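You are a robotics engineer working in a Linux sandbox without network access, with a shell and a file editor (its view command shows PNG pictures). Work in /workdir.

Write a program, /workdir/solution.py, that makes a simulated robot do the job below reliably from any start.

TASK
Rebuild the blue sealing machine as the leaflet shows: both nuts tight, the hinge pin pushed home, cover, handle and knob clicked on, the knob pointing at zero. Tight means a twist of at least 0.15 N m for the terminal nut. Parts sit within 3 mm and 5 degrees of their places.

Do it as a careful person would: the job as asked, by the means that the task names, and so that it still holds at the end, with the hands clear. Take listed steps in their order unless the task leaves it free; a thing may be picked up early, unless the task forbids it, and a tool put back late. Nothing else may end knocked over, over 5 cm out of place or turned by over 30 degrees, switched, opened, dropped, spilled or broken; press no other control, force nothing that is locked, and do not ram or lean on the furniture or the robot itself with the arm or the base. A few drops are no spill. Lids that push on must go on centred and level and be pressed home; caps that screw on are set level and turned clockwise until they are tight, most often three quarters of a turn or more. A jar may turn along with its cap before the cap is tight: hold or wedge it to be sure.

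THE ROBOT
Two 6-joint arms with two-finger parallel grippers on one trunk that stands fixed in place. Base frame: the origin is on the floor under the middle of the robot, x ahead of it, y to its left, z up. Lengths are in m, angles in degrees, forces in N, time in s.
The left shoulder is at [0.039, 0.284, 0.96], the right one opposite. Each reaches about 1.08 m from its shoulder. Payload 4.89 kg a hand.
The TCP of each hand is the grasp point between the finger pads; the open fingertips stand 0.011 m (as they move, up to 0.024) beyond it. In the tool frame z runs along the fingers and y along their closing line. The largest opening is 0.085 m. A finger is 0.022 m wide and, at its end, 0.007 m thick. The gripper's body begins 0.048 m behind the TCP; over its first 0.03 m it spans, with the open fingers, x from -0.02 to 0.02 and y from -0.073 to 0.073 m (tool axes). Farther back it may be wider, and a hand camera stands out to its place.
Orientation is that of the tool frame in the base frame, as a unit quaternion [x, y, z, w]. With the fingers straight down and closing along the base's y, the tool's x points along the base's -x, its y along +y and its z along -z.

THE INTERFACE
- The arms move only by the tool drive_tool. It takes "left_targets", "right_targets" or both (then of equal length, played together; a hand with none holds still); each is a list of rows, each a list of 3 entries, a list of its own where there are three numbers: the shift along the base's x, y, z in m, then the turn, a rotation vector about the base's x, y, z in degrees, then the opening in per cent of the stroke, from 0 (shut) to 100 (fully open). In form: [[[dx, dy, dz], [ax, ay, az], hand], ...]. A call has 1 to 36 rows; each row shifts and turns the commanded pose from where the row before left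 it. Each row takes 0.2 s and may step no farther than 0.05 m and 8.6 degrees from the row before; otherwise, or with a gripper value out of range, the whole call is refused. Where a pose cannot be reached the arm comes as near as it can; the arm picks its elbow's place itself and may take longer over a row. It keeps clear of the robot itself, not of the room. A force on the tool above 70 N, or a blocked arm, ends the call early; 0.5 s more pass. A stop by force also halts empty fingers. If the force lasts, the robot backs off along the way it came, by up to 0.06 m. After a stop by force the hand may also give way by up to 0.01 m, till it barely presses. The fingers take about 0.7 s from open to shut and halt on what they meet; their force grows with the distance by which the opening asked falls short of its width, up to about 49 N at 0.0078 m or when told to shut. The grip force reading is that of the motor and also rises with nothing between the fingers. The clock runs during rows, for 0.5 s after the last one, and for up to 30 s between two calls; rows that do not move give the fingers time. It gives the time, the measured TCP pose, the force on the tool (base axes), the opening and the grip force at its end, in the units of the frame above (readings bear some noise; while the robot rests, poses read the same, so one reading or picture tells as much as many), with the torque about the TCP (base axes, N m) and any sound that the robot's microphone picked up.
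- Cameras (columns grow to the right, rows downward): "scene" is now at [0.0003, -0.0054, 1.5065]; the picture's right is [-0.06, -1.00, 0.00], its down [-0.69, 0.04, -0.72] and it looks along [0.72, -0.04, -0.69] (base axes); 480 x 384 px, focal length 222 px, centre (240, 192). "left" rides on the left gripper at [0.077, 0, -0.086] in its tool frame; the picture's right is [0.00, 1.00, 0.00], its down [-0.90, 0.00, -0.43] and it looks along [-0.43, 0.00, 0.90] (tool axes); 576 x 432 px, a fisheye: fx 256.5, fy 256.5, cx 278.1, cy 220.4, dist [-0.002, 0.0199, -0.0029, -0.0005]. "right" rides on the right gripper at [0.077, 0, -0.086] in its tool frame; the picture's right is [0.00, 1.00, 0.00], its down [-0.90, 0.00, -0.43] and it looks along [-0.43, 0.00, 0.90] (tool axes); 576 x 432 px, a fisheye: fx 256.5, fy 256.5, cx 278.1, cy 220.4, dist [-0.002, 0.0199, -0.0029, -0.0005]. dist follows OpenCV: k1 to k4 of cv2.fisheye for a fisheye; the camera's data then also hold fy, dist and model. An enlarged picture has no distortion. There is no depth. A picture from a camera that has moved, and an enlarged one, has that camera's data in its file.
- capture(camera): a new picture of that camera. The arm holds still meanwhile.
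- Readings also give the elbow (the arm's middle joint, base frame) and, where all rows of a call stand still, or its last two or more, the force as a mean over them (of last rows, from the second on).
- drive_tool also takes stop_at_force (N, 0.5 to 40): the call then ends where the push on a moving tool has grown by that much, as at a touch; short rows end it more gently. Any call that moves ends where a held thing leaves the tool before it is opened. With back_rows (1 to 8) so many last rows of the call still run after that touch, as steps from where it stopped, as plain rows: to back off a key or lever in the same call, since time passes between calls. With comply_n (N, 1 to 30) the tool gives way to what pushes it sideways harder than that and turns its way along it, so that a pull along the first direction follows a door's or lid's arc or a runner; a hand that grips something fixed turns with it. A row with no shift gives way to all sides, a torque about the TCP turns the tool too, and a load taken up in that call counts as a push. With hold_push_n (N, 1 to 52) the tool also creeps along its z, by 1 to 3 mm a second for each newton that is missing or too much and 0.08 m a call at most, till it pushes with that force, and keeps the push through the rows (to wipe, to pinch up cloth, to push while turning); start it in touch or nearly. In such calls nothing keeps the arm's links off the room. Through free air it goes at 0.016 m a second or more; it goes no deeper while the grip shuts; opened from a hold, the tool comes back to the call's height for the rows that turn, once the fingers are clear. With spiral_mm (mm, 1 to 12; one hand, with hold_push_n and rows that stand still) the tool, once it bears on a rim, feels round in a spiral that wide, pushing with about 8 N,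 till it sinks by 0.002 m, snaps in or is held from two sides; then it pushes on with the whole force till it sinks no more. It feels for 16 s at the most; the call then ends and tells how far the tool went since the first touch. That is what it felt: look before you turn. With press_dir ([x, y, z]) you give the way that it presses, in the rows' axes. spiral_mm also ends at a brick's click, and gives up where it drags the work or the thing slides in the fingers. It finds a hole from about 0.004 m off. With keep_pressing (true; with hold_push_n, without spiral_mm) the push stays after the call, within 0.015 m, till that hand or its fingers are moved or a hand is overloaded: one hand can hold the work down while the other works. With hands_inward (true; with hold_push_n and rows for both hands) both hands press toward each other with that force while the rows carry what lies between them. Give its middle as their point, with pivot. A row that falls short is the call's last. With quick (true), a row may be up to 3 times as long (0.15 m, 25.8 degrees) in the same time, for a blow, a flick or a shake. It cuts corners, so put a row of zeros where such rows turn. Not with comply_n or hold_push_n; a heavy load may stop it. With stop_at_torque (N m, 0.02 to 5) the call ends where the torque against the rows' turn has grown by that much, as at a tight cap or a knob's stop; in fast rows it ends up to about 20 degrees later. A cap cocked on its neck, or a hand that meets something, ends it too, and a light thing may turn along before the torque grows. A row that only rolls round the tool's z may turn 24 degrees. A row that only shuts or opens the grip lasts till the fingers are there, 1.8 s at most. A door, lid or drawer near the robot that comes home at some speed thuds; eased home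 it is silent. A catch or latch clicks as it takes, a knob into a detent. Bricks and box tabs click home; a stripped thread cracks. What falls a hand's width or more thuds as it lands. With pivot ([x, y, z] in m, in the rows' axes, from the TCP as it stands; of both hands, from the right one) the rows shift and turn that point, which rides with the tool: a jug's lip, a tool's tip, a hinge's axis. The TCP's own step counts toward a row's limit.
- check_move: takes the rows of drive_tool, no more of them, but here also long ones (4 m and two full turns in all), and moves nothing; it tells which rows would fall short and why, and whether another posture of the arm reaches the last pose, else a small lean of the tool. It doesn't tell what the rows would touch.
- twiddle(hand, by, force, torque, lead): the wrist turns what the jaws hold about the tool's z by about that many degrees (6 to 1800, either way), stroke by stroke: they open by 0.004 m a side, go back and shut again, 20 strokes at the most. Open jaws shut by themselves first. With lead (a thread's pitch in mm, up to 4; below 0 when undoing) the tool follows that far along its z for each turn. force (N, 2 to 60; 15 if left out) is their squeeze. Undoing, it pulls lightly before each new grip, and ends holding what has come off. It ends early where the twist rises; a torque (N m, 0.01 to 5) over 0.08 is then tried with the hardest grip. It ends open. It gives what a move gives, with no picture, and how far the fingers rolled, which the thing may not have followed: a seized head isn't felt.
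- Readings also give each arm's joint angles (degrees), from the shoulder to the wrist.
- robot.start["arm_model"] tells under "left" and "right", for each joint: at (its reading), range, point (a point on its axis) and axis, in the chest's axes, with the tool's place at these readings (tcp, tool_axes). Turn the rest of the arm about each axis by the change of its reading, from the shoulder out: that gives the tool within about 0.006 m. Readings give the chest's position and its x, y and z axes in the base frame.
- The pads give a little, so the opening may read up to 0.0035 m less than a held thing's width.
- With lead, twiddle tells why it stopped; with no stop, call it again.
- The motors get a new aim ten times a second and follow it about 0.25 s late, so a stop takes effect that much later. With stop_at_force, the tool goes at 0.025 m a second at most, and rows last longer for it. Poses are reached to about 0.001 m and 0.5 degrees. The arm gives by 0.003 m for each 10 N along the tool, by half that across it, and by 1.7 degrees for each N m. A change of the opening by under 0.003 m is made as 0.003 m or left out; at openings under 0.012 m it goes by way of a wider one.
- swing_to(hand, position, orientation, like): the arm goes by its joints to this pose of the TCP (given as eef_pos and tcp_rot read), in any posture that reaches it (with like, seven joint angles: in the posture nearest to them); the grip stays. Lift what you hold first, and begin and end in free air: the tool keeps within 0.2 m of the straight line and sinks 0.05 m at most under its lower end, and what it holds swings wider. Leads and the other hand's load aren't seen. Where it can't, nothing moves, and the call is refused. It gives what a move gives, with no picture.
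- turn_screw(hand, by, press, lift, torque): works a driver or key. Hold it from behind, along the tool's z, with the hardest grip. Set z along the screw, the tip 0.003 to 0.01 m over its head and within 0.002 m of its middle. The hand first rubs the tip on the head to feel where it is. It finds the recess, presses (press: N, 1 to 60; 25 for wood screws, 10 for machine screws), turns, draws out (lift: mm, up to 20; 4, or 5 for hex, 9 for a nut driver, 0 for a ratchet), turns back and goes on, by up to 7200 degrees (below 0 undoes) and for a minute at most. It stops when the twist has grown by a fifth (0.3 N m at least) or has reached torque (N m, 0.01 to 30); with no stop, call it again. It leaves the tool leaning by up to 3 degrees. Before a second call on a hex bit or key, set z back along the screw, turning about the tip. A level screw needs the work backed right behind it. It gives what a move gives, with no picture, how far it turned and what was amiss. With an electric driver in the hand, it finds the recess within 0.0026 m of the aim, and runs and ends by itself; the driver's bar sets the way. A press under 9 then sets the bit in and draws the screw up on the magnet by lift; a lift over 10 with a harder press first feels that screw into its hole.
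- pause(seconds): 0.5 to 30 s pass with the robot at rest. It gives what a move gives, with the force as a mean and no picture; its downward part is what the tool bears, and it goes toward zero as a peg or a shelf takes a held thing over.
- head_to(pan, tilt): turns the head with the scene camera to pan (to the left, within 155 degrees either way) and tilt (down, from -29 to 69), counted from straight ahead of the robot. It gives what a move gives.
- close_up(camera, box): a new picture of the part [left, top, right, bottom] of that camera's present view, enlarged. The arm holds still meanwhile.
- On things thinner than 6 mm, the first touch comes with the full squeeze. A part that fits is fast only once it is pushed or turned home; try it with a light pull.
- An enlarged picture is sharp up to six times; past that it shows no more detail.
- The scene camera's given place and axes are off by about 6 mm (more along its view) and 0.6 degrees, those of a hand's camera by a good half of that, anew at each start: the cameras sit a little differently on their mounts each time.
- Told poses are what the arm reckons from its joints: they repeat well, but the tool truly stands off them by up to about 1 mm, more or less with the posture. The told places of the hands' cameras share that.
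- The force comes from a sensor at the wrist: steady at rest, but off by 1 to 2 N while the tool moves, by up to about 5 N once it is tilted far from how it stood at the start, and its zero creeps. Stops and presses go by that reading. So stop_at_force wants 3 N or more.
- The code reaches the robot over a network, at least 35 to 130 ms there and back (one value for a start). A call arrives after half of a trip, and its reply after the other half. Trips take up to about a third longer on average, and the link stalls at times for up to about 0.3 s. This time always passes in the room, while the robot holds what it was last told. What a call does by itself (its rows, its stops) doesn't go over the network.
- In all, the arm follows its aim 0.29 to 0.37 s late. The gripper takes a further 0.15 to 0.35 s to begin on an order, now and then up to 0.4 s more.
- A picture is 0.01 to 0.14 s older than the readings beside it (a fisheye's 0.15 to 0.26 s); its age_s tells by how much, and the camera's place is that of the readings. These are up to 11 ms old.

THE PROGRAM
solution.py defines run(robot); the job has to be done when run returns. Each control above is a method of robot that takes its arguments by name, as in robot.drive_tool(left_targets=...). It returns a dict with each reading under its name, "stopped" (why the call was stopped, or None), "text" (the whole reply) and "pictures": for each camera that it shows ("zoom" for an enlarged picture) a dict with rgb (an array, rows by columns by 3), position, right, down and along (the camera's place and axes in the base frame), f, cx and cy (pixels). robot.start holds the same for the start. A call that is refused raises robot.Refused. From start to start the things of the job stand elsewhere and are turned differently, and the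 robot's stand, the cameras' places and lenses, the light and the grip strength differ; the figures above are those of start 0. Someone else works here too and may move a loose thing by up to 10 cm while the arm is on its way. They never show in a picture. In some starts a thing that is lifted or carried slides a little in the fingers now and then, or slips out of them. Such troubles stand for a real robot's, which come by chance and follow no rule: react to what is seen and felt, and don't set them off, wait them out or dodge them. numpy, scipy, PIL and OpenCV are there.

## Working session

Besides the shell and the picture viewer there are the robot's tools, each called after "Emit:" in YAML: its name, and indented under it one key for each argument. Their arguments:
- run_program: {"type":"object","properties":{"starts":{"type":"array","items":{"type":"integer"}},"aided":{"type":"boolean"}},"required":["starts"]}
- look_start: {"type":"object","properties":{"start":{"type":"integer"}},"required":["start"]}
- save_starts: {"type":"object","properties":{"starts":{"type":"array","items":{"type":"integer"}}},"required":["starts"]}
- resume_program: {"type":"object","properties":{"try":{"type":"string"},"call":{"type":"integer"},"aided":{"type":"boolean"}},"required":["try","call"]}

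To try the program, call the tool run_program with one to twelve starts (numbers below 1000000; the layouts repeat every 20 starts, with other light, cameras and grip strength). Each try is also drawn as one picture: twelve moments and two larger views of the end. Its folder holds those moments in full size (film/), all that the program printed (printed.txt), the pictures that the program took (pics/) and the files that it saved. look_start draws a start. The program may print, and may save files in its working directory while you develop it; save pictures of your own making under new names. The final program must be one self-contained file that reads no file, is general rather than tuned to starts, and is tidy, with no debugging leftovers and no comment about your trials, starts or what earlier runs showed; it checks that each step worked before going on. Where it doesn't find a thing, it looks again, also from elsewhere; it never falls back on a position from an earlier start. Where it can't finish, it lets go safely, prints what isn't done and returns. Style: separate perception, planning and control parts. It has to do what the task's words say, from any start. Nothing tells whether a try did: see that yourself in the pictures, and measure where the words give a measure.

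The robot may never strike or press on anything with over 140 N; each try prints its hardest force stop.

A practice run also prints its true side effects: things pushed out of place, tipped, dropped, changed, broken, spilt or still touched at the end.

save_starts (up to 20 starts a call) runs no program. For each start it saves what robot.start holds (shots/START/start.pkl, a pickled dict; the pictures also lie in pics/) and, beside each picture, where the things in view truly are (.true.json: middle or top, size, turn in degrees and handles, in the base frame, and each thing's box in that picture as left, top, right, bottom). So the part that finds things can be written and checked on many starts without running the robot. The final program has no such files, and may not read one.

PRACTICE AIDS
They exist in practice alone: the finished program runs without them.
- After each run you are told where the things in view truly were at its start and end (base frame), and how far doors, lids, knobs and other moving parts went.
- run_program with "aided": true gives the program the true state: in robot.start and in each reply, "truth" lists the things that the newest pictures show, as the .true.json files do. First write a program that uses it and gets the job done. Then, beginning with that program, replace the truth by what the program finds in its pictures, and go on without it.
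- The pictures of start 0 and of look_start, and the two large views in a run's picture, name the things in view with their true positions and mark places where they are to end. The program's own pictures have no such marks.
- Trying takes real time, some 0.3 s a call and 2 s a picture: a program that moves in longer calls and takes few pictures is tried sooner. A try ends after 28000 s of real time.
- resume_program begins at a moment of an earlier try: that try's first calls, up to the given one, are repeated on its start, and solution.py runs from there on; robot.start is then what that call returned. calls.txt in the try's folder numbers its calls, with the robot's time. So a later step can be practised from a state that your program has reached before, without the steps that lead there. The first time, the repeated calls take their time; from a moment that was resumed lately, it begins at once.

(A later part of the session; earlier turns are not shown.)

```bash
cd /workdir && cat src/h_control.py
```

```text
# ======================================================================
# Control: the robot's readings, its plain moves, and moves by feel
# ======================================================================

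GIVE = 0.25 * MM


class Setback(Exception):
    """A step did not work out."""


class Rig:
    """The robot with its latest readings."""

    def __init__(self, robot):
        self.robot = robot
        self.reading = robot.start
        self.openings = dict.fromkeys(HANDS, 100.0)
        self.zeros = dict.fromkeys(HANDS, np.zeros(3))
        self.catches = 0

    def call(self, control, **arguments):
        try:
            reply = getattr(self.robot, control)(**arguments)
        except self.robot.Refused as refusal:
            raise Setback(f"{control} was refused ({refusal})") from refusal
        self.reading = {**self.reading, **reply}
        heard = str(reply.get("heard"))
        self.catches += heard.count("snap") - heard.count("pop")
        return reply

    @property
    def snapped(self):
        """Whether a new catch has taken. One that pops open under load and snaps shut again does not count."""
        return self.catches > 0

    def forget_snaps(self):
        self.catches = min(self.catches, 0)

    def tool(self, hand):
        return pose(self.reading[hand + "_eef_pos"], Rotation.from_quat(self.reading[hand + "_tcp_rot"]).as_matrix())

    def gap(self, hand):
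        return self.reading[hand + "_finger_gap"]

    def force(self, hand):
        return np.array(self.reading[hand + "_force"]) - self.zeros[hand]

    def twist(self, hand, point):
        """The torque on the tool about the upright through a point."""
        return self.reading[hand + "_torque"][2] + np.cross(self.tool(hand)[:3, 3] - point, self.force(hand))[2]

    def rest(self, seconds=0.5):
        self.call("pause", seconds=seconds)

    def tare(self, hand):
        """Take the force that the resting tool feels now as none."""
        self.rest()
        self.zeros[hand] = np.array(self.reading[hand + "_mean force"])

    def play(self, hand, path, **options):
        """Go through the poses, a row each. Tells why the robot stopped early, if it did."""
        rows, last = [], self.tool(hand)
        for at in path:
            roll = Rotation.from_matrix(at[:3, :3] @ last[:3, :3].T).as_rotvec(degrees=True)
            rows.append([(at[:3, 3] - last[:3, 3]).tolist(), roll.tolist(), self.openings[hand]])
            last = at
        for first in range(0, len(rows), 36):
            stopped = self.call("drive_tool", **{hand + "_targets": rows[first:first + 36]}, **options)["stopped"]
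            if stopped:
                return stopped
        return None

    def follow(self, hand, path, **options):
        """Go through poses in free air."""
        stopped = self.play(hand, path, **options)
        if stopped:
            raise Setback(f"the {hand} arm was stopped ({stopped})")

    def line(self, hand, goal, **options):
        self.follow(hand, straight(self.tool(hand), goal, 30 * MM), **options)

    def touch(self, hand, goal, force=5):
        """Go slowly toward a pose, and tell whether something was met on the way."""
        return bool(self.play(hand, straight(self.tool(hand), goal, 30 * MM), stop_at_force=force))

    def ask_gap(self, hand, gap):
        """Set the opening that the next moves will carry."""
        self.openings[hand] = float(np.clip(100 * gap / FULL_GAP, 0, 100))

    def set_gap(self, hand, gap):
        self.ask_gap(hand, gap)
        self.play(hand, [self.tool(hand)] * 3)

    def holds(self, hold):
        """Whether the shut fingers have a thing of the right width between them."""
        return self.openings[hold.hand] == 0 and -4 * MM < self.gap(hold.hand) - hold.width < 2.5 * MM

    def align(self, hand, goal, way, probes, within=0.25 * MM):
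        """Come to rest at a pose, so that the probes (tool frame) are in line along the way.

        The joints stick, so each try swings out a little and comes back.
        """
        self.line(hand, goal)
        for attempt in range(10):
            here = self.tool(hand)
            miss = apply(here, probes) - apply(goal, probes)
            if np.linalg.norm(np.cross(miss, way), axis=1).max() < within * (1 + attempt / 8):
                break
            aim = between(here, goal, 0.6)
            aside = turn(way, 137 * attempt)[:3, :3] @ unit(np.cross(way, X + Y + Z))
            out = moved(aim @ turn(Z, 1.5 * (-1) ** attempt), (2.5 * aside - 4 * way) * MM)
            self.follow(hand, [out, moved(aim, -3 * MM * way), aim])

    def press(self, hand, way, force, travel):
        """Push along a way in small steps, yielding to the sides, up to the force, the travel or a snap."""
        start = self.tool(hand)[:3, 3]
        for _ in range(60):
            felt = self.force(hand)
            push, left = -felt @ way, travel - (self.tool(hand)[:3, 3] - start) @ way
            if self.snapped or push > force or left < 0.4 * MM:
                break
            aside = felt + push * way
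            aside *= np.clip(1 - 1.0 / max(np.linalg.norm(aside), 1e-6), 0, 1)
            onward = min(np.clip(2 * GIVE * (force - push), MM, 2 * MM), left)
            step = onward * way + np.clip(0.8 * GIVE * aside, -MM, MM)
            if self.play(hand, [moved(self.tool(hand), step)]):
                break

    def rock(self, hand, upright, point, tilt, twist):
        """Rock and twist the pressing tool about a point, so that what it presses on cannot stay cocked."""
        for side in (X, Y, unit(X + Y), unit(X - Y)):
            if self.snapped:
                break
            tool = self.tool(hand)
            centred = pose(rotation=upright[:3, :3] @ tool[:3, :3].T) @ moved(tool, -point)
            self.play(hand, [moved(turn(side, share * tilt) @ turn(Z, share * twist) @ centred, point)
                             for share in (0.5, 1, 0.5, 0, -0.5, -1, -0.5, 0)])

    def ease(self, hand):
        """Give way until the tool bears next to nothing, so that it will not lurch when it lets go."""
        for _ in range(5):
            felt = self.force(hand)
            if np.linalg.norm(felt) < 3:
                break
            self.play(hand, [moved(self.tool(hand), GIVE * felt * np.array([0.5, 0.5, 1.0]))])


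class Arms:
    """Moves along planned ways, and takes and leaves things. One hand works while the other is parked."""

    def __init__(self, rig, planner):
        self.rig, self.planner = rig, planner

    def park(self, *hands):
        for hand in hands:
            distance, angle = apart(self.rig.tool(hand), PARKED[hand])
            if distance > 10 * MM or angle > 5:
                self.move(hand, PARKED[hand])

    def travel(self, hand, goal, gap=None, load=(), but=None):
        self.park(other(hand))
        self.move(hand, goal, gap, load, but)

    def move(self, hand, goal, gap=None, load=(), but=None):
        rig = self.rig
        path = self.planner.route(hand, rig.tool(hand), goal, max(rig.gap(hand), gap or 0), load, but)
        if path is None:
            raise Setback(f"the {hand} arm has no free way")
        if gap is not None:
            rig.ask_gap(hand, gap)
        rig.follow(hand, path)
        if apart(rig.tool(hand), goal)[0] > MM:
            rig.line(hand, goal)
        if apart(rig.tool(hand), goal)[0] > 5 * MM:
            raise Setback(f"the {hand} arm fell short")

    def lift(self, hand, height=LIFT):
        tool = self.rig.tool(hand)
        self.rig.line(hand, self.planner.raised(hand, tool, tool[2, 3] + height))

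    def lower(self, hand):
        """Go straight down until the hand, or what it holds, meets something."""
        tool = self.rig.tool(hand)
        self.rig.touch(hand, moved(tool, (self.planner.world.table - tool[2, 3]) * Z), 4)

    def take_up(self, hand, load, but):
        self.rig.follow(hand, self.planner.lift_off(hand, self.rig.tool(hand), self.rig.gap(hand), load, but))

    def reach_down(self, hand, tool):
        """Lower the open hand to a pose, or to just above the ground if that comes a little sooner."""
        if self.rig.touch(hand, tool):
            if apart(self.rig.tool(hand), tool)[0] > 5 * MM:
                raise Setback("the fingers met something on the way down")
            self.lift(hand, 2 * MM)

    def skim(self, hand, tool):
        """Feel for the ground near a pose, and stay just above it."""
        self.reach_down(hand, moved(tool, 12 * MM * Z))
        self.set_down(hand, tool)
        self.lift(hand, 1.3 * MM + GIVE * self.rig.force(hand)[2])

    def shut_on(self, hold):
        self.rig.set_gap(hold.hand, 0)
        if not self.rig.holds(hold):
            raise Setback("the fingers did not get hold of it")

    def let_go(self, hold):
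        self.rig.ease(hold.hand)
        self.rig.set_gap(hold.hand, hold.release_gap)
        self.lift(hold.hand)

    def join(self, hold, tool):
        """Take hold of what the other hand holds, or else come away again."""
        self.move(hold.hand, tool @ shift(z=-STAND_OFF), hold.open_gap)
        try:
            self.reach_down(hold.hand, tool)
            self.shut_on(hold)
        except Setback:
            self.back_off(hold)
            raise

    def back_off(self, hold):
        self.rig.set_gap(hold.hand, hold.open_gap)
        self.rig.line(hold.hand, self.rig.tool(hold.hand) @ shift(z=-STAND_OFF))

    def set_down(self, hand, tool):
        """Lower the hand toward a pose, until it or what it holds stands on something."""
        self.rig.line(hand, moved(tool, 12 * MM * Z))
        self.rig.tare(hand)
        if not self.rig.touch(hand, moved(tool, 4 * MM * Z), 4):
            self.rig.press(hand, -Z, 2.5, 10 * MM)
```

```bash
cd /workdir && cat src/g_plan.py
```

```text
# ======================================================================
# Planning: what the arms reach, how a part is held, and the ways between
# ======================================================================

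PARKED = {"left": shift(0.34, 0.38, 1.10) @ FINGERS_DOWN, "right": shift(0.34, -0.38, 1.10) @ FINGERS_DOWN}
LEANS = (0, -10, 10, -20, 20, -30, 30, -40, 40)
SPARE_GAP = 16 * MM
LIFT = 40 * MM
HOVER = 10 * MM
NARROWEST_RELEASE = 21 * MM
TALLEST_STAND = 125 * MM
CROWDED = 15 * MM
HANDS_APART, STAND_OFF = 62 * MM, 100 * MM
NOTHING = np.inf, None

# Ever bolder ways to get at a part: the share of the usual clearance, the hand's tilts, and the fingers' spare gap.
BOLDNESS = ((1.0, (0,), SPARE_GAP), (0.7, (0, -7, 7), SPARE_GAP), (0.25, (0, -7, 7, -13, 13), SPARE_GAP),
            (0.1, (0, -7, 7), SPARE_GAP / 2))


def other(hand):
    return HANDS[1 - HANDS.index(hand)]


class Kinematics:
    """Closed-form postures of one arm, with the elbow up and the wrist as at the start."""

    def __init__(self, start, hand):
        model = start["arm_model"][hand]
        points, axes = np.array(model["point"]) + start["chest position"], np.array(model["axis"])
        to_tcp = np.array(model["tcp"]) + start["chest position"] - points[5]
        self.base, self.side = points[0], -axes[0][2]
        self.upper, self.fore = (np.linalg.norm(np.cross(points[b] - points[a], axes[1])) for a, b in ((1, 3), (3, 4)))
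        self.offset = (points[5] - self.base) @ axes[1]
        self.neck, self.hand = abs(to_tcp @ axes[5]), abs(to_tcp @ axes[6])
        self.limits = np.delete(np.array(model["range"]), 2, axis=0)

    def solve(self, tools):
        """The joint angles for tool poses (nan beyond reach), and points along the wrist and the forearm."""
        along = tools[:, :3, 2]
        wrist = tools[:, :3, 3] - self.hand * along - self.base
        radius = np.maximum(np.hypot(wrist[:, 0], wrist[:, 1]), 0.2)
        pan = np.arctan2(wrist[:, 1], wrist[:, 0]) - np.arcsin(self.offset / radius)
        ahead = np.c_[np.cos(pan), np.sin(pan), 0 * pan]
        across = np.cross(Z, ahead)
        neck = unit(np.cross(along, across))
        end = wrist - self.neck * neck
        out, up = (end * ahead).sum(1), end[:, 2]
        cosine = (out ** 2 + up ** 2 - self.upper ** 2 - self.fore ** 2) / (2 * self.upper * self.fore)
        elbow = np.arccos(np.where(np.abs(cosine) < 1, cosine, np.nan))
        lift = np.arctan2(out, up) - np.arctan2(self.fore * np.sin(elbow), self.upper + self.fore * cosine)
        pitch = lift + elbow + np.pi / 2 - np.arctan2((neck * ahead).sum(1), neck[:, 2])
        swing = np.arccos(-self.side * (along * across).sum(1))
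        roll = self.side * np.arctan2(-(tools[:, :3, 1] * neck).sum(1), -(tools[:, :3, 0] * neck).sum(1))
        middle = self.upper * (np.sin(lift)[:, None] * ahead + np.cos(lift)[:, None] * Z)
        bend = end - self.offset * across
        links = np.stack([wrist, end, bend, 0.75 * bend + 0.25 * middle, (bend + middle) / 2], 1) + self.base
        return np.degrees(np.c_[-self.side * pan, lift, elbow, pitch, swing, roll]), np.nan_to_num(links)

    def strain(self, angles):
        """How poor postures are: stretched or near a joint's end. It is infinite for those not to be taken."""
        room = np.minimum(angles - self.limits[:, 0], self.limits[:, 1] - angles).min(1)
        elbow = angles[:, 2]
        cost = (np.maximum(50 - elbow, 0) / 16) ** 2 + (np.maximum(25 - room, 0) / 15) ** 2
        return np.where((room > 5) & (elbow > 15) & (elbow < 150) & (np.abs(angles[:, 4] - 90) < 62), cost, np.inf)


def clearance(centres, radii, solids):
    """For each set of spheres, the least gap to the solids, counted up to 5 cm."""
    gaps = np.full(centres.shape[:2], 0.05)
    for solid in solids:
        near = np.linalg.norm(centres - solid.at[:3, 3], axis=-1) < np.linalg.norm(solid.half) + radii + 0.05
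        if near.any():
            to_solid = solid.distance(centres[near]) - np.broadcast_to(radii, near.shape)[near]
            gaps[near] = np.minimum(gaps[near], to_solid)
    return gaps.min(1)


def spheres_at(tools, spheres):
    return spheres[:, :3] @ tools[:, :3, :3].transpose(0, 2, 1) + tools[:, None, :3, 3]


def frame_points(solids):
    """Spheres of no size all through the box round the solids."""
    return np.pad(lattice(solids, 15 * MM), ((0, 0), (0, 1)))


@dataclass
class Hold:
    """A hand on a part, with poses in the part's frame.

    anchor stands upright between the pads. tool is the tool's pose once the part lies against
    both pads, and pick its pose while they close, which may be tilted to gain reach.
    """
    hand: str
    width: float
    anchor: np.ndarray
    tool: np.ndarray
    pick: np.ndarray
    cost: float
    spare: float = SPARE_GAP

    @staticmethod
    def fingers(width, lean):
        """The tool's pose over an anchor, which lies between the middles of the pads' round corners."""
        return FINGERS_DOWN @ turn(Y, lean) @ shift(z=5.3 * MM - fingertip(width))

    @classmethod
    def of(cls, hand, grip, yaw, place, lean, tilt, spare):
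        dip = np.abs(np.sin(np.radians((lean, tilt)))) * (5.7, grip.width / 2 + 10)
        anchor, fingers = spot(*place, grip.floor + 5.3 + dip.sum()) @ turn(Z, yaw), cls.fingers(grip.width * MM, lean)
        cost = grip.cost + (lean / 20) ** 2 + abs(tilt) / 3 + np.linalg.norm(np.subtract(place, grip.spots[0])) / 30
        return cls(hand, grip.width * MM, anchor, anchor @ fingers, anchor @ turn(X, tilt) @ fingers, cost, spare)

    @classmethod
    def across(cls, part, up, ahead, spare):
        """The holds on a fallen part that lean from the side that is up toward the side ahead.

        The fingertips stay clear of the ground with either side up.
        """
        across, holds = np.cross(up, ahead), []
        height, length, width = np.abs([up, ahead, across]) @ part.extent
        outward = np.maximum(11.7 * MM - np.array([height, length]) / 2, 0) @ [up, ahead]
        middle = corners_of(part.solids).mean(0) + outward
        for hand, side, change in itertools.product(HANDS, SIDES, (0, 7, 15) if width < WIDEST_GRIP * MM else ()):
            anchor = pose(middle, np.c_[side * ahead, side * across, up])
            tool = anchor @ cls.fingers(width, 45 * side + change)
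            holds.append(cls(hand, width, anchor, tool, tool, 0.0, spare))
        return holds

    @classmethod
    def cornered(cls, hand, anchor, lean):
        """The shut fingers, slanted so that one corner of their tips stands on the anchor."""
        tool = anchor @ FINGERS_DOWN @ turn(X, 6) @ turn(Y, lean)
        corner = min(grid((-11, 11), (-6.6, 6.6), [fingertip(0) / MM]), key=lambda corner: tool[2, :3] @ corner)
        tool = tool @ spot(*-corner)
        return cls(hand, 0.0, anchor, tool, tool, (lean / 20) ** 2, 2.5 * SPARE_GAP)

    def placed(self, at):
        return replace(self, anchor=at @ self.anchor, tool=at @ self.tool, pick=at @ self.pick)

    @property
    def open_gap(self):
        return min(self.width + self.spare, FULL_GAP)

    @property
    def release_gap(self):
        return float(np.clip(self.width + SPARE_GAP / 2, NARROWEST_RELEASE, FULL_GAP))


@dataclass
class Transfer:
    """A part taken with a hold, and brought to a stage or, with none, to its seat.

    It counts as turned by first where it lies, and by alike where it is left. A rough hold takes it
    at whatever width the fingers find. A relay is the pose at which it goes over to the other hand,
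    and that hand's hold.
    """
    hold: Hold
    first: np.ndarray
    alike: np.ndarray
    stage: np.ndarray = None
    rough: bool = False
    relay: tuple = None


class Planner:
    """Chooses holds and ways that the arms can take without meeting anything."""

    def __init__(self, start, world):
        self.world = world
        self.arms = {hand: Kinematics(start, hand) for hand in HANDS}

    def surroundings(self, hand):
        """The solids that no task brings the hand near to."""
        idle = box((-120, 120), (-120, 120), (-330, 20), "black").placed(PARKED[other(hand)])
        return [idle] + ([] if self.world.leaflet is None else placed(LEAFLET + WALL, self.world.leaflet))

    def costs(self, hand, tools, gap, but=None, care=1.0, picking=False):
        """How poor each tool pose is; infinite where it is beyond reach or the hand would meet something."""
        world, arm = self.world, self.arms[hand]
        angles, links = arm.solve(tools)
        costs = arm.strain(angles)
        good = np.flatnonzero(np.isfinite(costs))
        spheres = hand_spheres(gap)
        centres, radii, afar = spheres_at(tools[good], spheres), spheres[:, 3], self.surroundings(hand)
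        room = np.min([clearance(centres, radii, world.lying(but)) / (4 * MM),
                       clearance(centres, radii, afar) / (12 * MM),
                       clearance(links[good], 0.06, afar) / (20 * MM)], axis=0)
        free = ((room > care) & (clearance(centres, radii, world.machine(but) + world.felt) > 0)
                & ((centres[..., 2] - radii).min(1) > world.table) & (links[good, :, 2].min(1) > world.table + 0.075))
        if picking:
            off_ground = np.maximum(centres[..., 2:].min(1, keepdims=True) + 8 * MM - centres[..., 2:], 0) * Z
            room = np.minimum(room, clearance(centres + off_ground, radii, world.machine(but)) / (8 * MM))
        costs[good] = np.where(free, costs[good] + 5 * np.maximum(1 - room, 0) + self.risk(centres, radii), np.inf)
        return costs

    def landings(self, part, hold, poses, care=1.0):
        """How poor it is to come down with a hold on a part, for each of its poses."""
        tools = np.reshape(poses, (-1, 4, 4)) @ hold.tool
        costs = [self.costs(hold.hand, moved(tools, rise * Z), hold.open_gap, part.name, care, picking=True)
                 for rise in (0, LIFT / 2, LIFT)]
        return hold.cost + np.max(costs, axis=0)

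    def risk(self, centres, radii):
        """The cost of coming near what is not modelled: clutter, and whatever stands in line with the leaflet."""
        face = self.world.leaflet @ LEAFLET[0].at
        behind = np.maximum(((centres - face[:3, 3]) @ face[:3, 1] + radii).max(1), 0)
        low = centres[..., 2] - radii < self.world.table + 55 * MM
        near = np.zeros(low.shape, bool)
        if len(self.world.clutter):
            near[low] = cKDTree(self.world.clutter[:, :2]).query(centres[low][:, :2])[0] < (low * radii)[low] + 6 * MM
        return behind / (60 * MM) + 2.0 * near.any(1)

    @staticmethod
    def holds(grips, hand, tilts=(0,), spare=SPARE_GAP):
        return [Hold.of(hand, grip, yaw, place, lean, tilt, spare) for grip in grips for yaw in grip.yaws
                for place in grip.spots for lean in LEANS if abs(lean) <= grip.lean for tilt in tilts]

    def handholds(self, part, attitude, lean=0, tilts=(0,), spare=SPARE_GAP):
        """Both hands' holds from above on a part that lies in any attitude, the best first."""
        grips, ground = list(part.handholds(attitude, lean)), inverse(part.lie(attitude))
        return sorted((hold.placed(ground) for hand in HANDS for hold in self.holds(grips, hand, tilts, spare)),
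                      key=lambda hold: hold.cost)

    def rate(self, part, holds, stations, care, picking=False):
        """For each hold of one hand: its least cost for the part to pass these poses, and the turn that gives it."""
        costs = np.zeros((len(holds), len(part.alike)))
        for width in {hold.width for hold in holds}:
            rows = [row for row, hold in enumerate(holds) if hold.width == width]
            tools = np.array([alike @ (holds[row].pick if picking else holds[row].tool)
                              for row in rows for alike in part.alike])
            worst = np.zeros(len(tools))
            for at, spare in stations:
                live = np.isfinite(worst)
                gap = min(width + spare, FULL_GAP)
                here = self.costs(holds[0].hand, at @ tools[live], gap, part.name, care, picking)
                worst[live] = np.maximum(worst[live], here)
            costs[rows] = worst.reshape(len(rows), -1)
        costs += [0 if alike[2, 2] > 0.999 else 0.05 * apart(pose(), alike)[1] for alike in part.alike]
        return costs.min(1), costs.argmin(1)

    def on_table(self, part, holds, at, care, picking=True):
        stations = [(moved(at, rise * Z), holds[0].spare) for rise in (0, LIFT / 2, LIFT)]
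        return self.rate(part, holds, stations, care, picking)

    def at_seat(self, part, holds, care):
        stations = [(self.poised(part, 0), SPARE_GAP / 2), (moved(self.world.seat(part), LIFT * Z), SPARE_GAP)]
        stations += [(self.poised(part, back), 0) for back in (part.depth * MM / 2, part.depth * MM + HOVER)]
        return self.rate(part, holds, stations, care)

    def way(self, part):
        return self.world.seat(part)[:3, :3] @ part.way

    def poised(self, part, back):
        """The part's pose on its way in, so far before the way's end."""
        return moved(self.world.seat(part) @ part.poise, -back * self.way(part))

    def transfer(self, part, shunned=(), aside=False):
        """The best move for a loose part, toward its seat or only aside; or None. Shunned holds come last."""
        def stigma(hold):
            return 3 * sum(hold.hand == bad.hand and np.allclose(hold.anchor, bad.anchor) for bad in shunned)

        source = self.world.loose[part.name]
        source = moved(source, max(self.world.table - corners_of(placed(part.solids, source))[:, 2].min(), 0) * Z)
        onward = (self.rightings, self.relays) if part.wrongness(source) else (self.fittings, self.returns)
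        for kinds, boldness in itertools.product(([] if aside else onward, [self.shiftings]), BOLDNESS):
            options = [option for kind in kinds for option in kind(part, source, stigma, *boldness)]
            cost, plan = min(options, key=lambda option: option[0], default=NOTHING)
            if np.isfinite(cost):
                return plan
        return None

    def fittings(self, part, source, stigma, care, tilts, spare):
        """Moves of an upright part to its seat or, if those are poor, to a stage; each with its cost."""
        options, ratings = [], {}
        for hand in HANDS:
            holds = self.holds(part.grips, hand, tilts, spare)
            own = np.array([hold.cost + stigma(hold) for hold in holds])
            (taking, first), (fitting, last) = self.on_table(part, holds, source, care), self.at_seat(part, holds, care)
            ratings[hand] = holds, own + taking, first, own + fitting
            best = np.argmin(own + taking + fitting)
            plan = Transfer(holds[best], part.alike[first[best]], part.alike[last[best]])
            options.append((own[best] + taking[best] + fitting[best], plan))
        in_reach = any(np.isfinite(rating[1]).any() for rating in ratings.values())
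        if in_reach and min(cost for cost, _ in options) > (99 if part.rest else 9):
< truncated lines 287-296 >
...best = np.argmin(taking + there[hand][0])
                plan = Transfer(holds[best], part.alike[first[best]], part.alike[there[hand][1][best]], stage)
                yield 4 + taking[best] + there[hand][0][best] + onward, plan

    @staticmethod
    def turnings(part, before, spare):
        """Yield the attitudes nearer to upright that a quarter turn can give a part, each with its holds."""
        for after in (UPRIGHT, *ON_END):
            nearer = part.wrongness(after) == part.wrongness(before) - 1
            side_to_end = abs(before[2, 1]) > 0.5 and after is not UPRIGHT
            if (nearer or side_to_end) and part.extent @ np.abs(after[2, :3]) < TALLEST_STAND:
                yield after, Hold.across(part, before[2, :3], after[2, :3], spare)

    def rightings(self, part, source, stigma, care, _, spare):
        """Moves that bring a fallen part nearer to upright, each with its cost."""
        before = part.attitude(source)
        turns = np.array([turn(Z, yaw) for yaw in ALL_ROUND] if part.period(before) == 1 else ONE_WAY)
        for after, holds in self.turnings(part, before, spare):
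            stages = self.stages(part, after)
            onward = stages and self.prospects(part, after, stages)
            for hold in holds if stages else ():
                taking = self.landings(part, hold, source @ turns, care)
                leaving = self.landings(part, hold, stages) + onward
                yield (stigma(hold) + taking.min() + leaving.min(),
                       Transfer(hold, turns[taking.argmin()], pose(), stages[leaving.argmin()]))

    def prospects(self, part, attitude, stages):
        """How poor the next turning of a part is from each stage. The second best hold counts, to leave a choice."""
        if not part.wrongness(attitude):
            return 0.0
        costs = [self.landings(part, hold, stages, 2.0)
                 for _, holds in self.turnings(part, attitude, SPARE_GAP) for hold in holds]
        return 12 * part.wrongness(attitude) + (np.sort(costs, axis=0)[1] if costs else np.inf)

    def relays(self, part, source, stigma, care, _, spare):
        """Moves that give a long part a quarter roll, by passing it to the other hand; each with its cost."""
        before = part.attitude(source)
        for after in (UPRIGHT, *ON_SIDE) if part.size > 0.7 * HANDS_APART and abs(before[2, 0]) < 0.5 else ():
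            stages = part.wrongness(after) == part.wrongness(before) - 1 and self.stages(part, after)
            if not stages:
                continue
            up = unit(before[2, :3] + after[2, :3])
            meetings = np.array([pose(place + height * Z) @ turn(Z, yaw) @ pose(rotation=[X, np.cross(up, X), up])
                                 for place in self.free_places(part) for height in (0.13, 0.19) for yaw in ALL_ROUND])
            givers = [(hold, stigma(hold) + self.landings(part, hold, source, care) + self.joinings(hold, meetings))
                      for hold in self.handholds(part, before, spare=spare)]
            for taker in self.handholds(part, after):
                leaving, joining = self.landings(part, taker, stages), self.joinings(taker, meetings)
                for giver, giving in givers:
                    if giver.hand != taker.hand and abs(giver.anchor[0, 3] - taker.anchor[0, 3]) > HANDS_APART:
                        relay = meetings[np.argmin(giving + joining)], taker
                        yield (np.min(giving + joining) + leaving.min(),
                               Transfer(giver, pose(), pose(), stages[leaving.argmin()], relay=relay))

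    def joinings(self, hold, poses):
        """How poor it is for a hand to come to a part in the air from its own side, for each of the part's poses."""
        tools = poses @ hold.tool
        costs = np.max([self.costs(hold.hand, tools @ shift(z=-back), hold.open_gap, care=2.0)
                        for back in (0, STAND_OFF)], axis=0)
        return np.where(tools[:, 1, 2] * np.sign(PARKED[hold.hand][1, 3]) < -0.55, costs, np.inf)

    def shiftings(self, part, source, stigma, care, tilts, spare):
        """Moves of a part to a free place, by any hold and with the same side up; each with its cost."""
        attitude = part.attitude(source)
        as_it_lies = turn(Z, -heading(source @ inverse(attitude))) @ pose(rotation=source[:3, :3])
        stages = self.stages(part, as_it_lies)
        onward = stages and np.minimum(self.prospects(part, attitude, stages), 40)
        takings = ((self.landings(part, hold, source, care)[0], hold)
                   for hold in stages and self.handholds(part, as_it_lies, 40, tilts, spare))
        for taking, hold in itertools.islice((option for option in takings if np.isfinite(option[0])), 30):
            leaving = self.landings(part, hold, stages) + onward
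            yield (stigma(hold) + taking + leaving.min(),
                   Transfer(hold, pose(), pose(), stages[leaving.argmin()], rough=True))

    def returns(self, part, source, stigma, care, _, spare):
        """Moves of the fallen strip back to its rest, each with its cost."""
        if part.solids is STRIP and part.name in self.world.rests and not self.world.on_rest(part):
            stage = self.world.rests[part.name] @ spot(0, 0, part.raised)
            for hold in (hold for hand in HANDS for hold in self.holds([BY_A_LUG], hand, spare=spare)):
                taking, *leaving = self.landings(part, hold, [source] + [stage @ alike for alike in part.alike], care)
                yield (20 + stigma(hold) + taking + min(leaving),
                       Transfer(hold, pose(), part.alike[np.argmin(leaving)], stage))

    def stages(self, part, attitude, period=360):
        """Poses in which a part can be left on the table in an attitude."""
        poses = np.array([pose(place) @ turn(Z, yaw) @ part.lie(attitude)
                          for place in self.free_places(part) for yaw in range(0, period, 30)])
        return list(poses[self.room(part, poses, self.others(part)) > CROWDED][:period // 8])

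    @staticmethod
    def room(part, poses, solids):
        """The gap between a part and the solids, for each of its poses."""
        return clearance(spheres_at(poses, frame_points(part.solids)), 0.0, solids)

    def crowd(self, part):
        """The parts on the bare table that lie close to a loose part."""
        world = self.world
        return [PARTS[name] for name, at in world.loose.items() if name != part.name and not world.on_rest(PARTS[name])
                and self.room(part, world.loose[part.name][None], placed(PARTS[name].solids, at))[0] < CROWDED]

    def others(self, part):
        return self.world.standing() + self.world.lying(but=part.name)

    def free_places(self, part):
        """Bare places that are on the table for certain, as they lie between things that were found on it."""
        world = self.world
        points = cells_round(world.body[:3, 3], 0.45, 15 * MM).reshape(-1, 3)
        points = points[[world.inland(point) > 0 for point in points]]
        room = clearance(points[:, None] + 8 * MM * Z, 0.0, self.others(part))
        if len(world.clutter):
            room = np.minimum(room, cKDTree(world.clutter[:, :2]).query(points[:, :2])[0])
        stretch = np.max([np.linalg.norm(points - arm.base, axis=1) for arm in self.arms.values()], axis=0)
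        places = []
        for point in points[np.argsort(stretch - 8 * room)]:
            if len(places) < 10 and all(np.linalg.norm(point - place) > 50 * MM for place in places):
                places.append(point)
        return places

    def stroke(self, part):
        """The hold for turning a round part on its seat, and the widest clockwise turn that it can make; or None."""
        seat, step, options = self.world.seat(part), ALL_ROUND[1], []
        for hold in (hold for hand in HANDS for hold in self.holds([replace(part.grips[0], yaws=(0,))], hand)):
            tools = np.array([seat @ turn(Z, -yaw) @ hold.tool for yaw in ALL_ROUND])
            costs = np.maximum(self.costs(hold.hand, tools, hold.release_gap, part.name),
                               self.costs(hold.hand, moved(tools, LIFT * Z), hold.open_gap, part.name))
            rolls = self.arms[hold.hand].solve(tools)[0][:, 5]
            for first, count in itertools.product(range(len(tools)), range(3, 9)):
                run = (first + np.arange(count + 1)) % len(tools)
                if np.abs(np.diff(rolls[run])).max() < 90:
                    options.append((hold.cost + costs[run].max() + 16 / count, first, count, hold))
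        cost, first, count, hold = min(options, key=lambda option: option[0], default=(np.inf, 0, 0, None))
        return (hold.placed(turn(Z, -first * step)), count * step) if cost < np.inf else None

    def hold_on_seat(self, part, grips):
        """The best hold of given kinds on a part that is in the machine, or None."""
        return self.best_on_seat(part, [hold for hand in HANDS for hold in self.holds(grips, hand)])

    def poke(self, part, point):
        """The best hold that sets a corner of the shut fingertips on a point (mm) of a part in the machine, or None."""
        return self.best_on_seat(part, [Hold.cornered(hand, spot(*point) @ turn(Z, yaw), lean)
                                        for hand in HANDS for yaw in ALL_ROUND[::3] for lean in LEANS if lean])

    def best_on_seat(self, part, holds):
        options = [(self.landings(part, hold, self.world.seat(part))[0], hold) for hold in holds]
        return min([NOTHING] + options, key=lambda option: option[0])[1]

    def overlook(self, point, heights, asides=(0,)):
        """A hand, or None, and the poses side by side from which its camera looks down on a point."""
        choices = grid(heights, range(0, 360, 30), (0, -15, 15, 30))
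        tools = np.array([pose(point + height * Z) @ turn(Z, yaw) @ FINGERS_DOWN @ turn(Y, lean) @ shift(x=-0.05)
                          for height, yaw, lean in choices])
        costs = np.max([[self.costs(hand, tools @ shift(y=aside), FULL_GAP, care=2.0) for hand in HANDS]
                        for aside in asides], axis=0) + (choices[:, 2] / 20) ** 2
        hand, best = np.unravel_index(costs.argmin(), costs.shape)
        return (HANDS[hand], *(tools[best] @ shift(y=aside) for aside in asides)) if costs.min() < np.inf else (None,)

    def raised(self, hand, at, height):
        """A pose lifted to a height, and drawn toward the shoulder as far as the arm needs."""
        arm, top = self.arms[hand], moved(at, max(height - at[2, 3], 0) * Z)
        inward = unit((arm.base - at[:3, 3]) * (X + Y))
        tools = np.array([moved(top, back * inward) for back in np.arange(0, 0.12, 0.01)])
        return tools[np.argmax(arm.solve(tools)[0][:, 2] > 14)]

    def lift_off(self, hand, start, gap, load, but):
        """Poses that take a load off the table, slanting away from the table's edges as far as there is room."""
        world, arm = self.world, self.arms[hand]
        back = world.leaflet[:3, 1]
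        inward = back * np.clip((world.body - start)[:3, 3] @ back / 3, -LIFT, LIFT)
        spheres = np.concatenate([hand_spheres(gap), frame_points(load)])
        solids = self.surroundings(hand) + world.machine(but) + world.lying(but)
        for share in () if but in world.rests else (1, 0.7, 0.4):
            tools = np.array([moved(start, rise * LIFT * Z + share * drift * inward)
                              for rise, drift in ((0, 0), (0.25, 0), (0.5, 0.5), (0.75, 0.8), (1, 1))])
            gaps = clearance(spheres_at(tools, spheres), spheres[:, 3], solids)
            if gaps[2:].min() > 8 * MM and np.isfinite(arm.strain(arm.solve(tools)[0])).all():
                return list(tools[1:])
        return straight(start, self.raised(hand, start, start[2, 3] + LIFT))

    def route(self, hand, start, goal, gap, load=(), but=None):
        """Poses from start to goal: up, across and down again, as low as there is room. load is what the tool holds."""
        world, arm, bare = self.world, self.arms[hand], hand_spheres(gap)
        spheres = np.concatenate([bare] + ([frame_points(load)] if load else []))
        solids = self.surroundings(hand) + ([] if world.body is None else world.machine(but) + world.lying(but))
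        floor = 0.0 if world.body is None else world.table
        for margin, height, inward, extra in itertools.product(
                (15 * MM, 5 * MM), np.arange(0.05, 0.4, 0.025), (0, 0.1, 0.2), (0, -360, 360)):
            first, last = (self.raised(hand, at, floor + height) for at in (start, goal))
            across = swung(first, last, inward, extra)
            if across is None:
                continue
            tools = np.array([start] + straight(start, first) + across + straight(last, goal))
            angles, links = arm.solve(tools)
            room = np.minimum(angles - arm.limits[:, 0], arm.limits[:, 1] - angles)[1:]
            if not (room.min() > 1 and angles[1:, 2].min() > 6 and np.abs(np.diff(angles[1:], axis=0)).max() < 40):
                continue
            centres = spheres_at(np.array([first] + across), spheres)
            if (min(clearance(centres, spheres[:, 3], solids).min(), clearance(links, 0.06, solids).min()) < margin
                    or (centres[..., 2] - spheres[:, 3]).min() < floor + 2 * margin):
                continue
            gaps = clearance(spheres_at(tools, bare), bare[:, 3], solids)
            if gaps.min() > min(gaps[0], gaps[-1], 5 * MM) - MM:
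                return straight(start, first, 30 * MM) + [first] + across[2::3] + [last] + straight(last, goal, 30 * MM)
        return None


def straight(start, goal, stride=12 * MM):
    """The poses along a straight move, without its start."""
    distance, angle = apart(start, goal)
    count = int(max(distance / stride, angle / 8)) + 1
    return [between(start, goal, (k + 1) / count) for k in range(count)]


def swung(start, goal, inward, extra):
    """Fine poses from start to goal, bowed toward the robot by inward, with extra degrees of turn; None if too long."""
    tilts, yaws = [], []
    for at in (start, goal):
        axis = np.cross(-Z, at[:3, 2])
        tilts.append(unit(axis) * np.arctan2(np.linalg.norm(axis), -at[2, 2]))
        yaws.append(heading(nudge(np.r_[0, 0, 0, -tilts[-1]]) @ at @ FINGERS_DOWN))
    spin, line = wrap(yaws[1] - yaws[0]) + extra, goal[:3, 3] - start[:3, 3]
    if abs(spin) > 360:
        return None
    bow = -inward * unit((start[:3, 3] + line / 2) * (X + Y))
    turning = abs(spin) + np.degrees(np.linalg.norm(tilts[1] - tilts[0]))
    count = 3 * (int(max((np.linalg.norm(line) + 4 * inward) / (40 * MM), turning / 8)) + 1)
    return [nudge(np.r_[start[:3, 3] + share * line + 4 * share * (1 - share) * bow,
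                        tilts[0] + share * (tilts[1] - tilts[0])])
            @ turn(Z, yaws[0] + share * spin) @ FINGERS_DOWN for share in np.arange(1, count + 1) / count]
```

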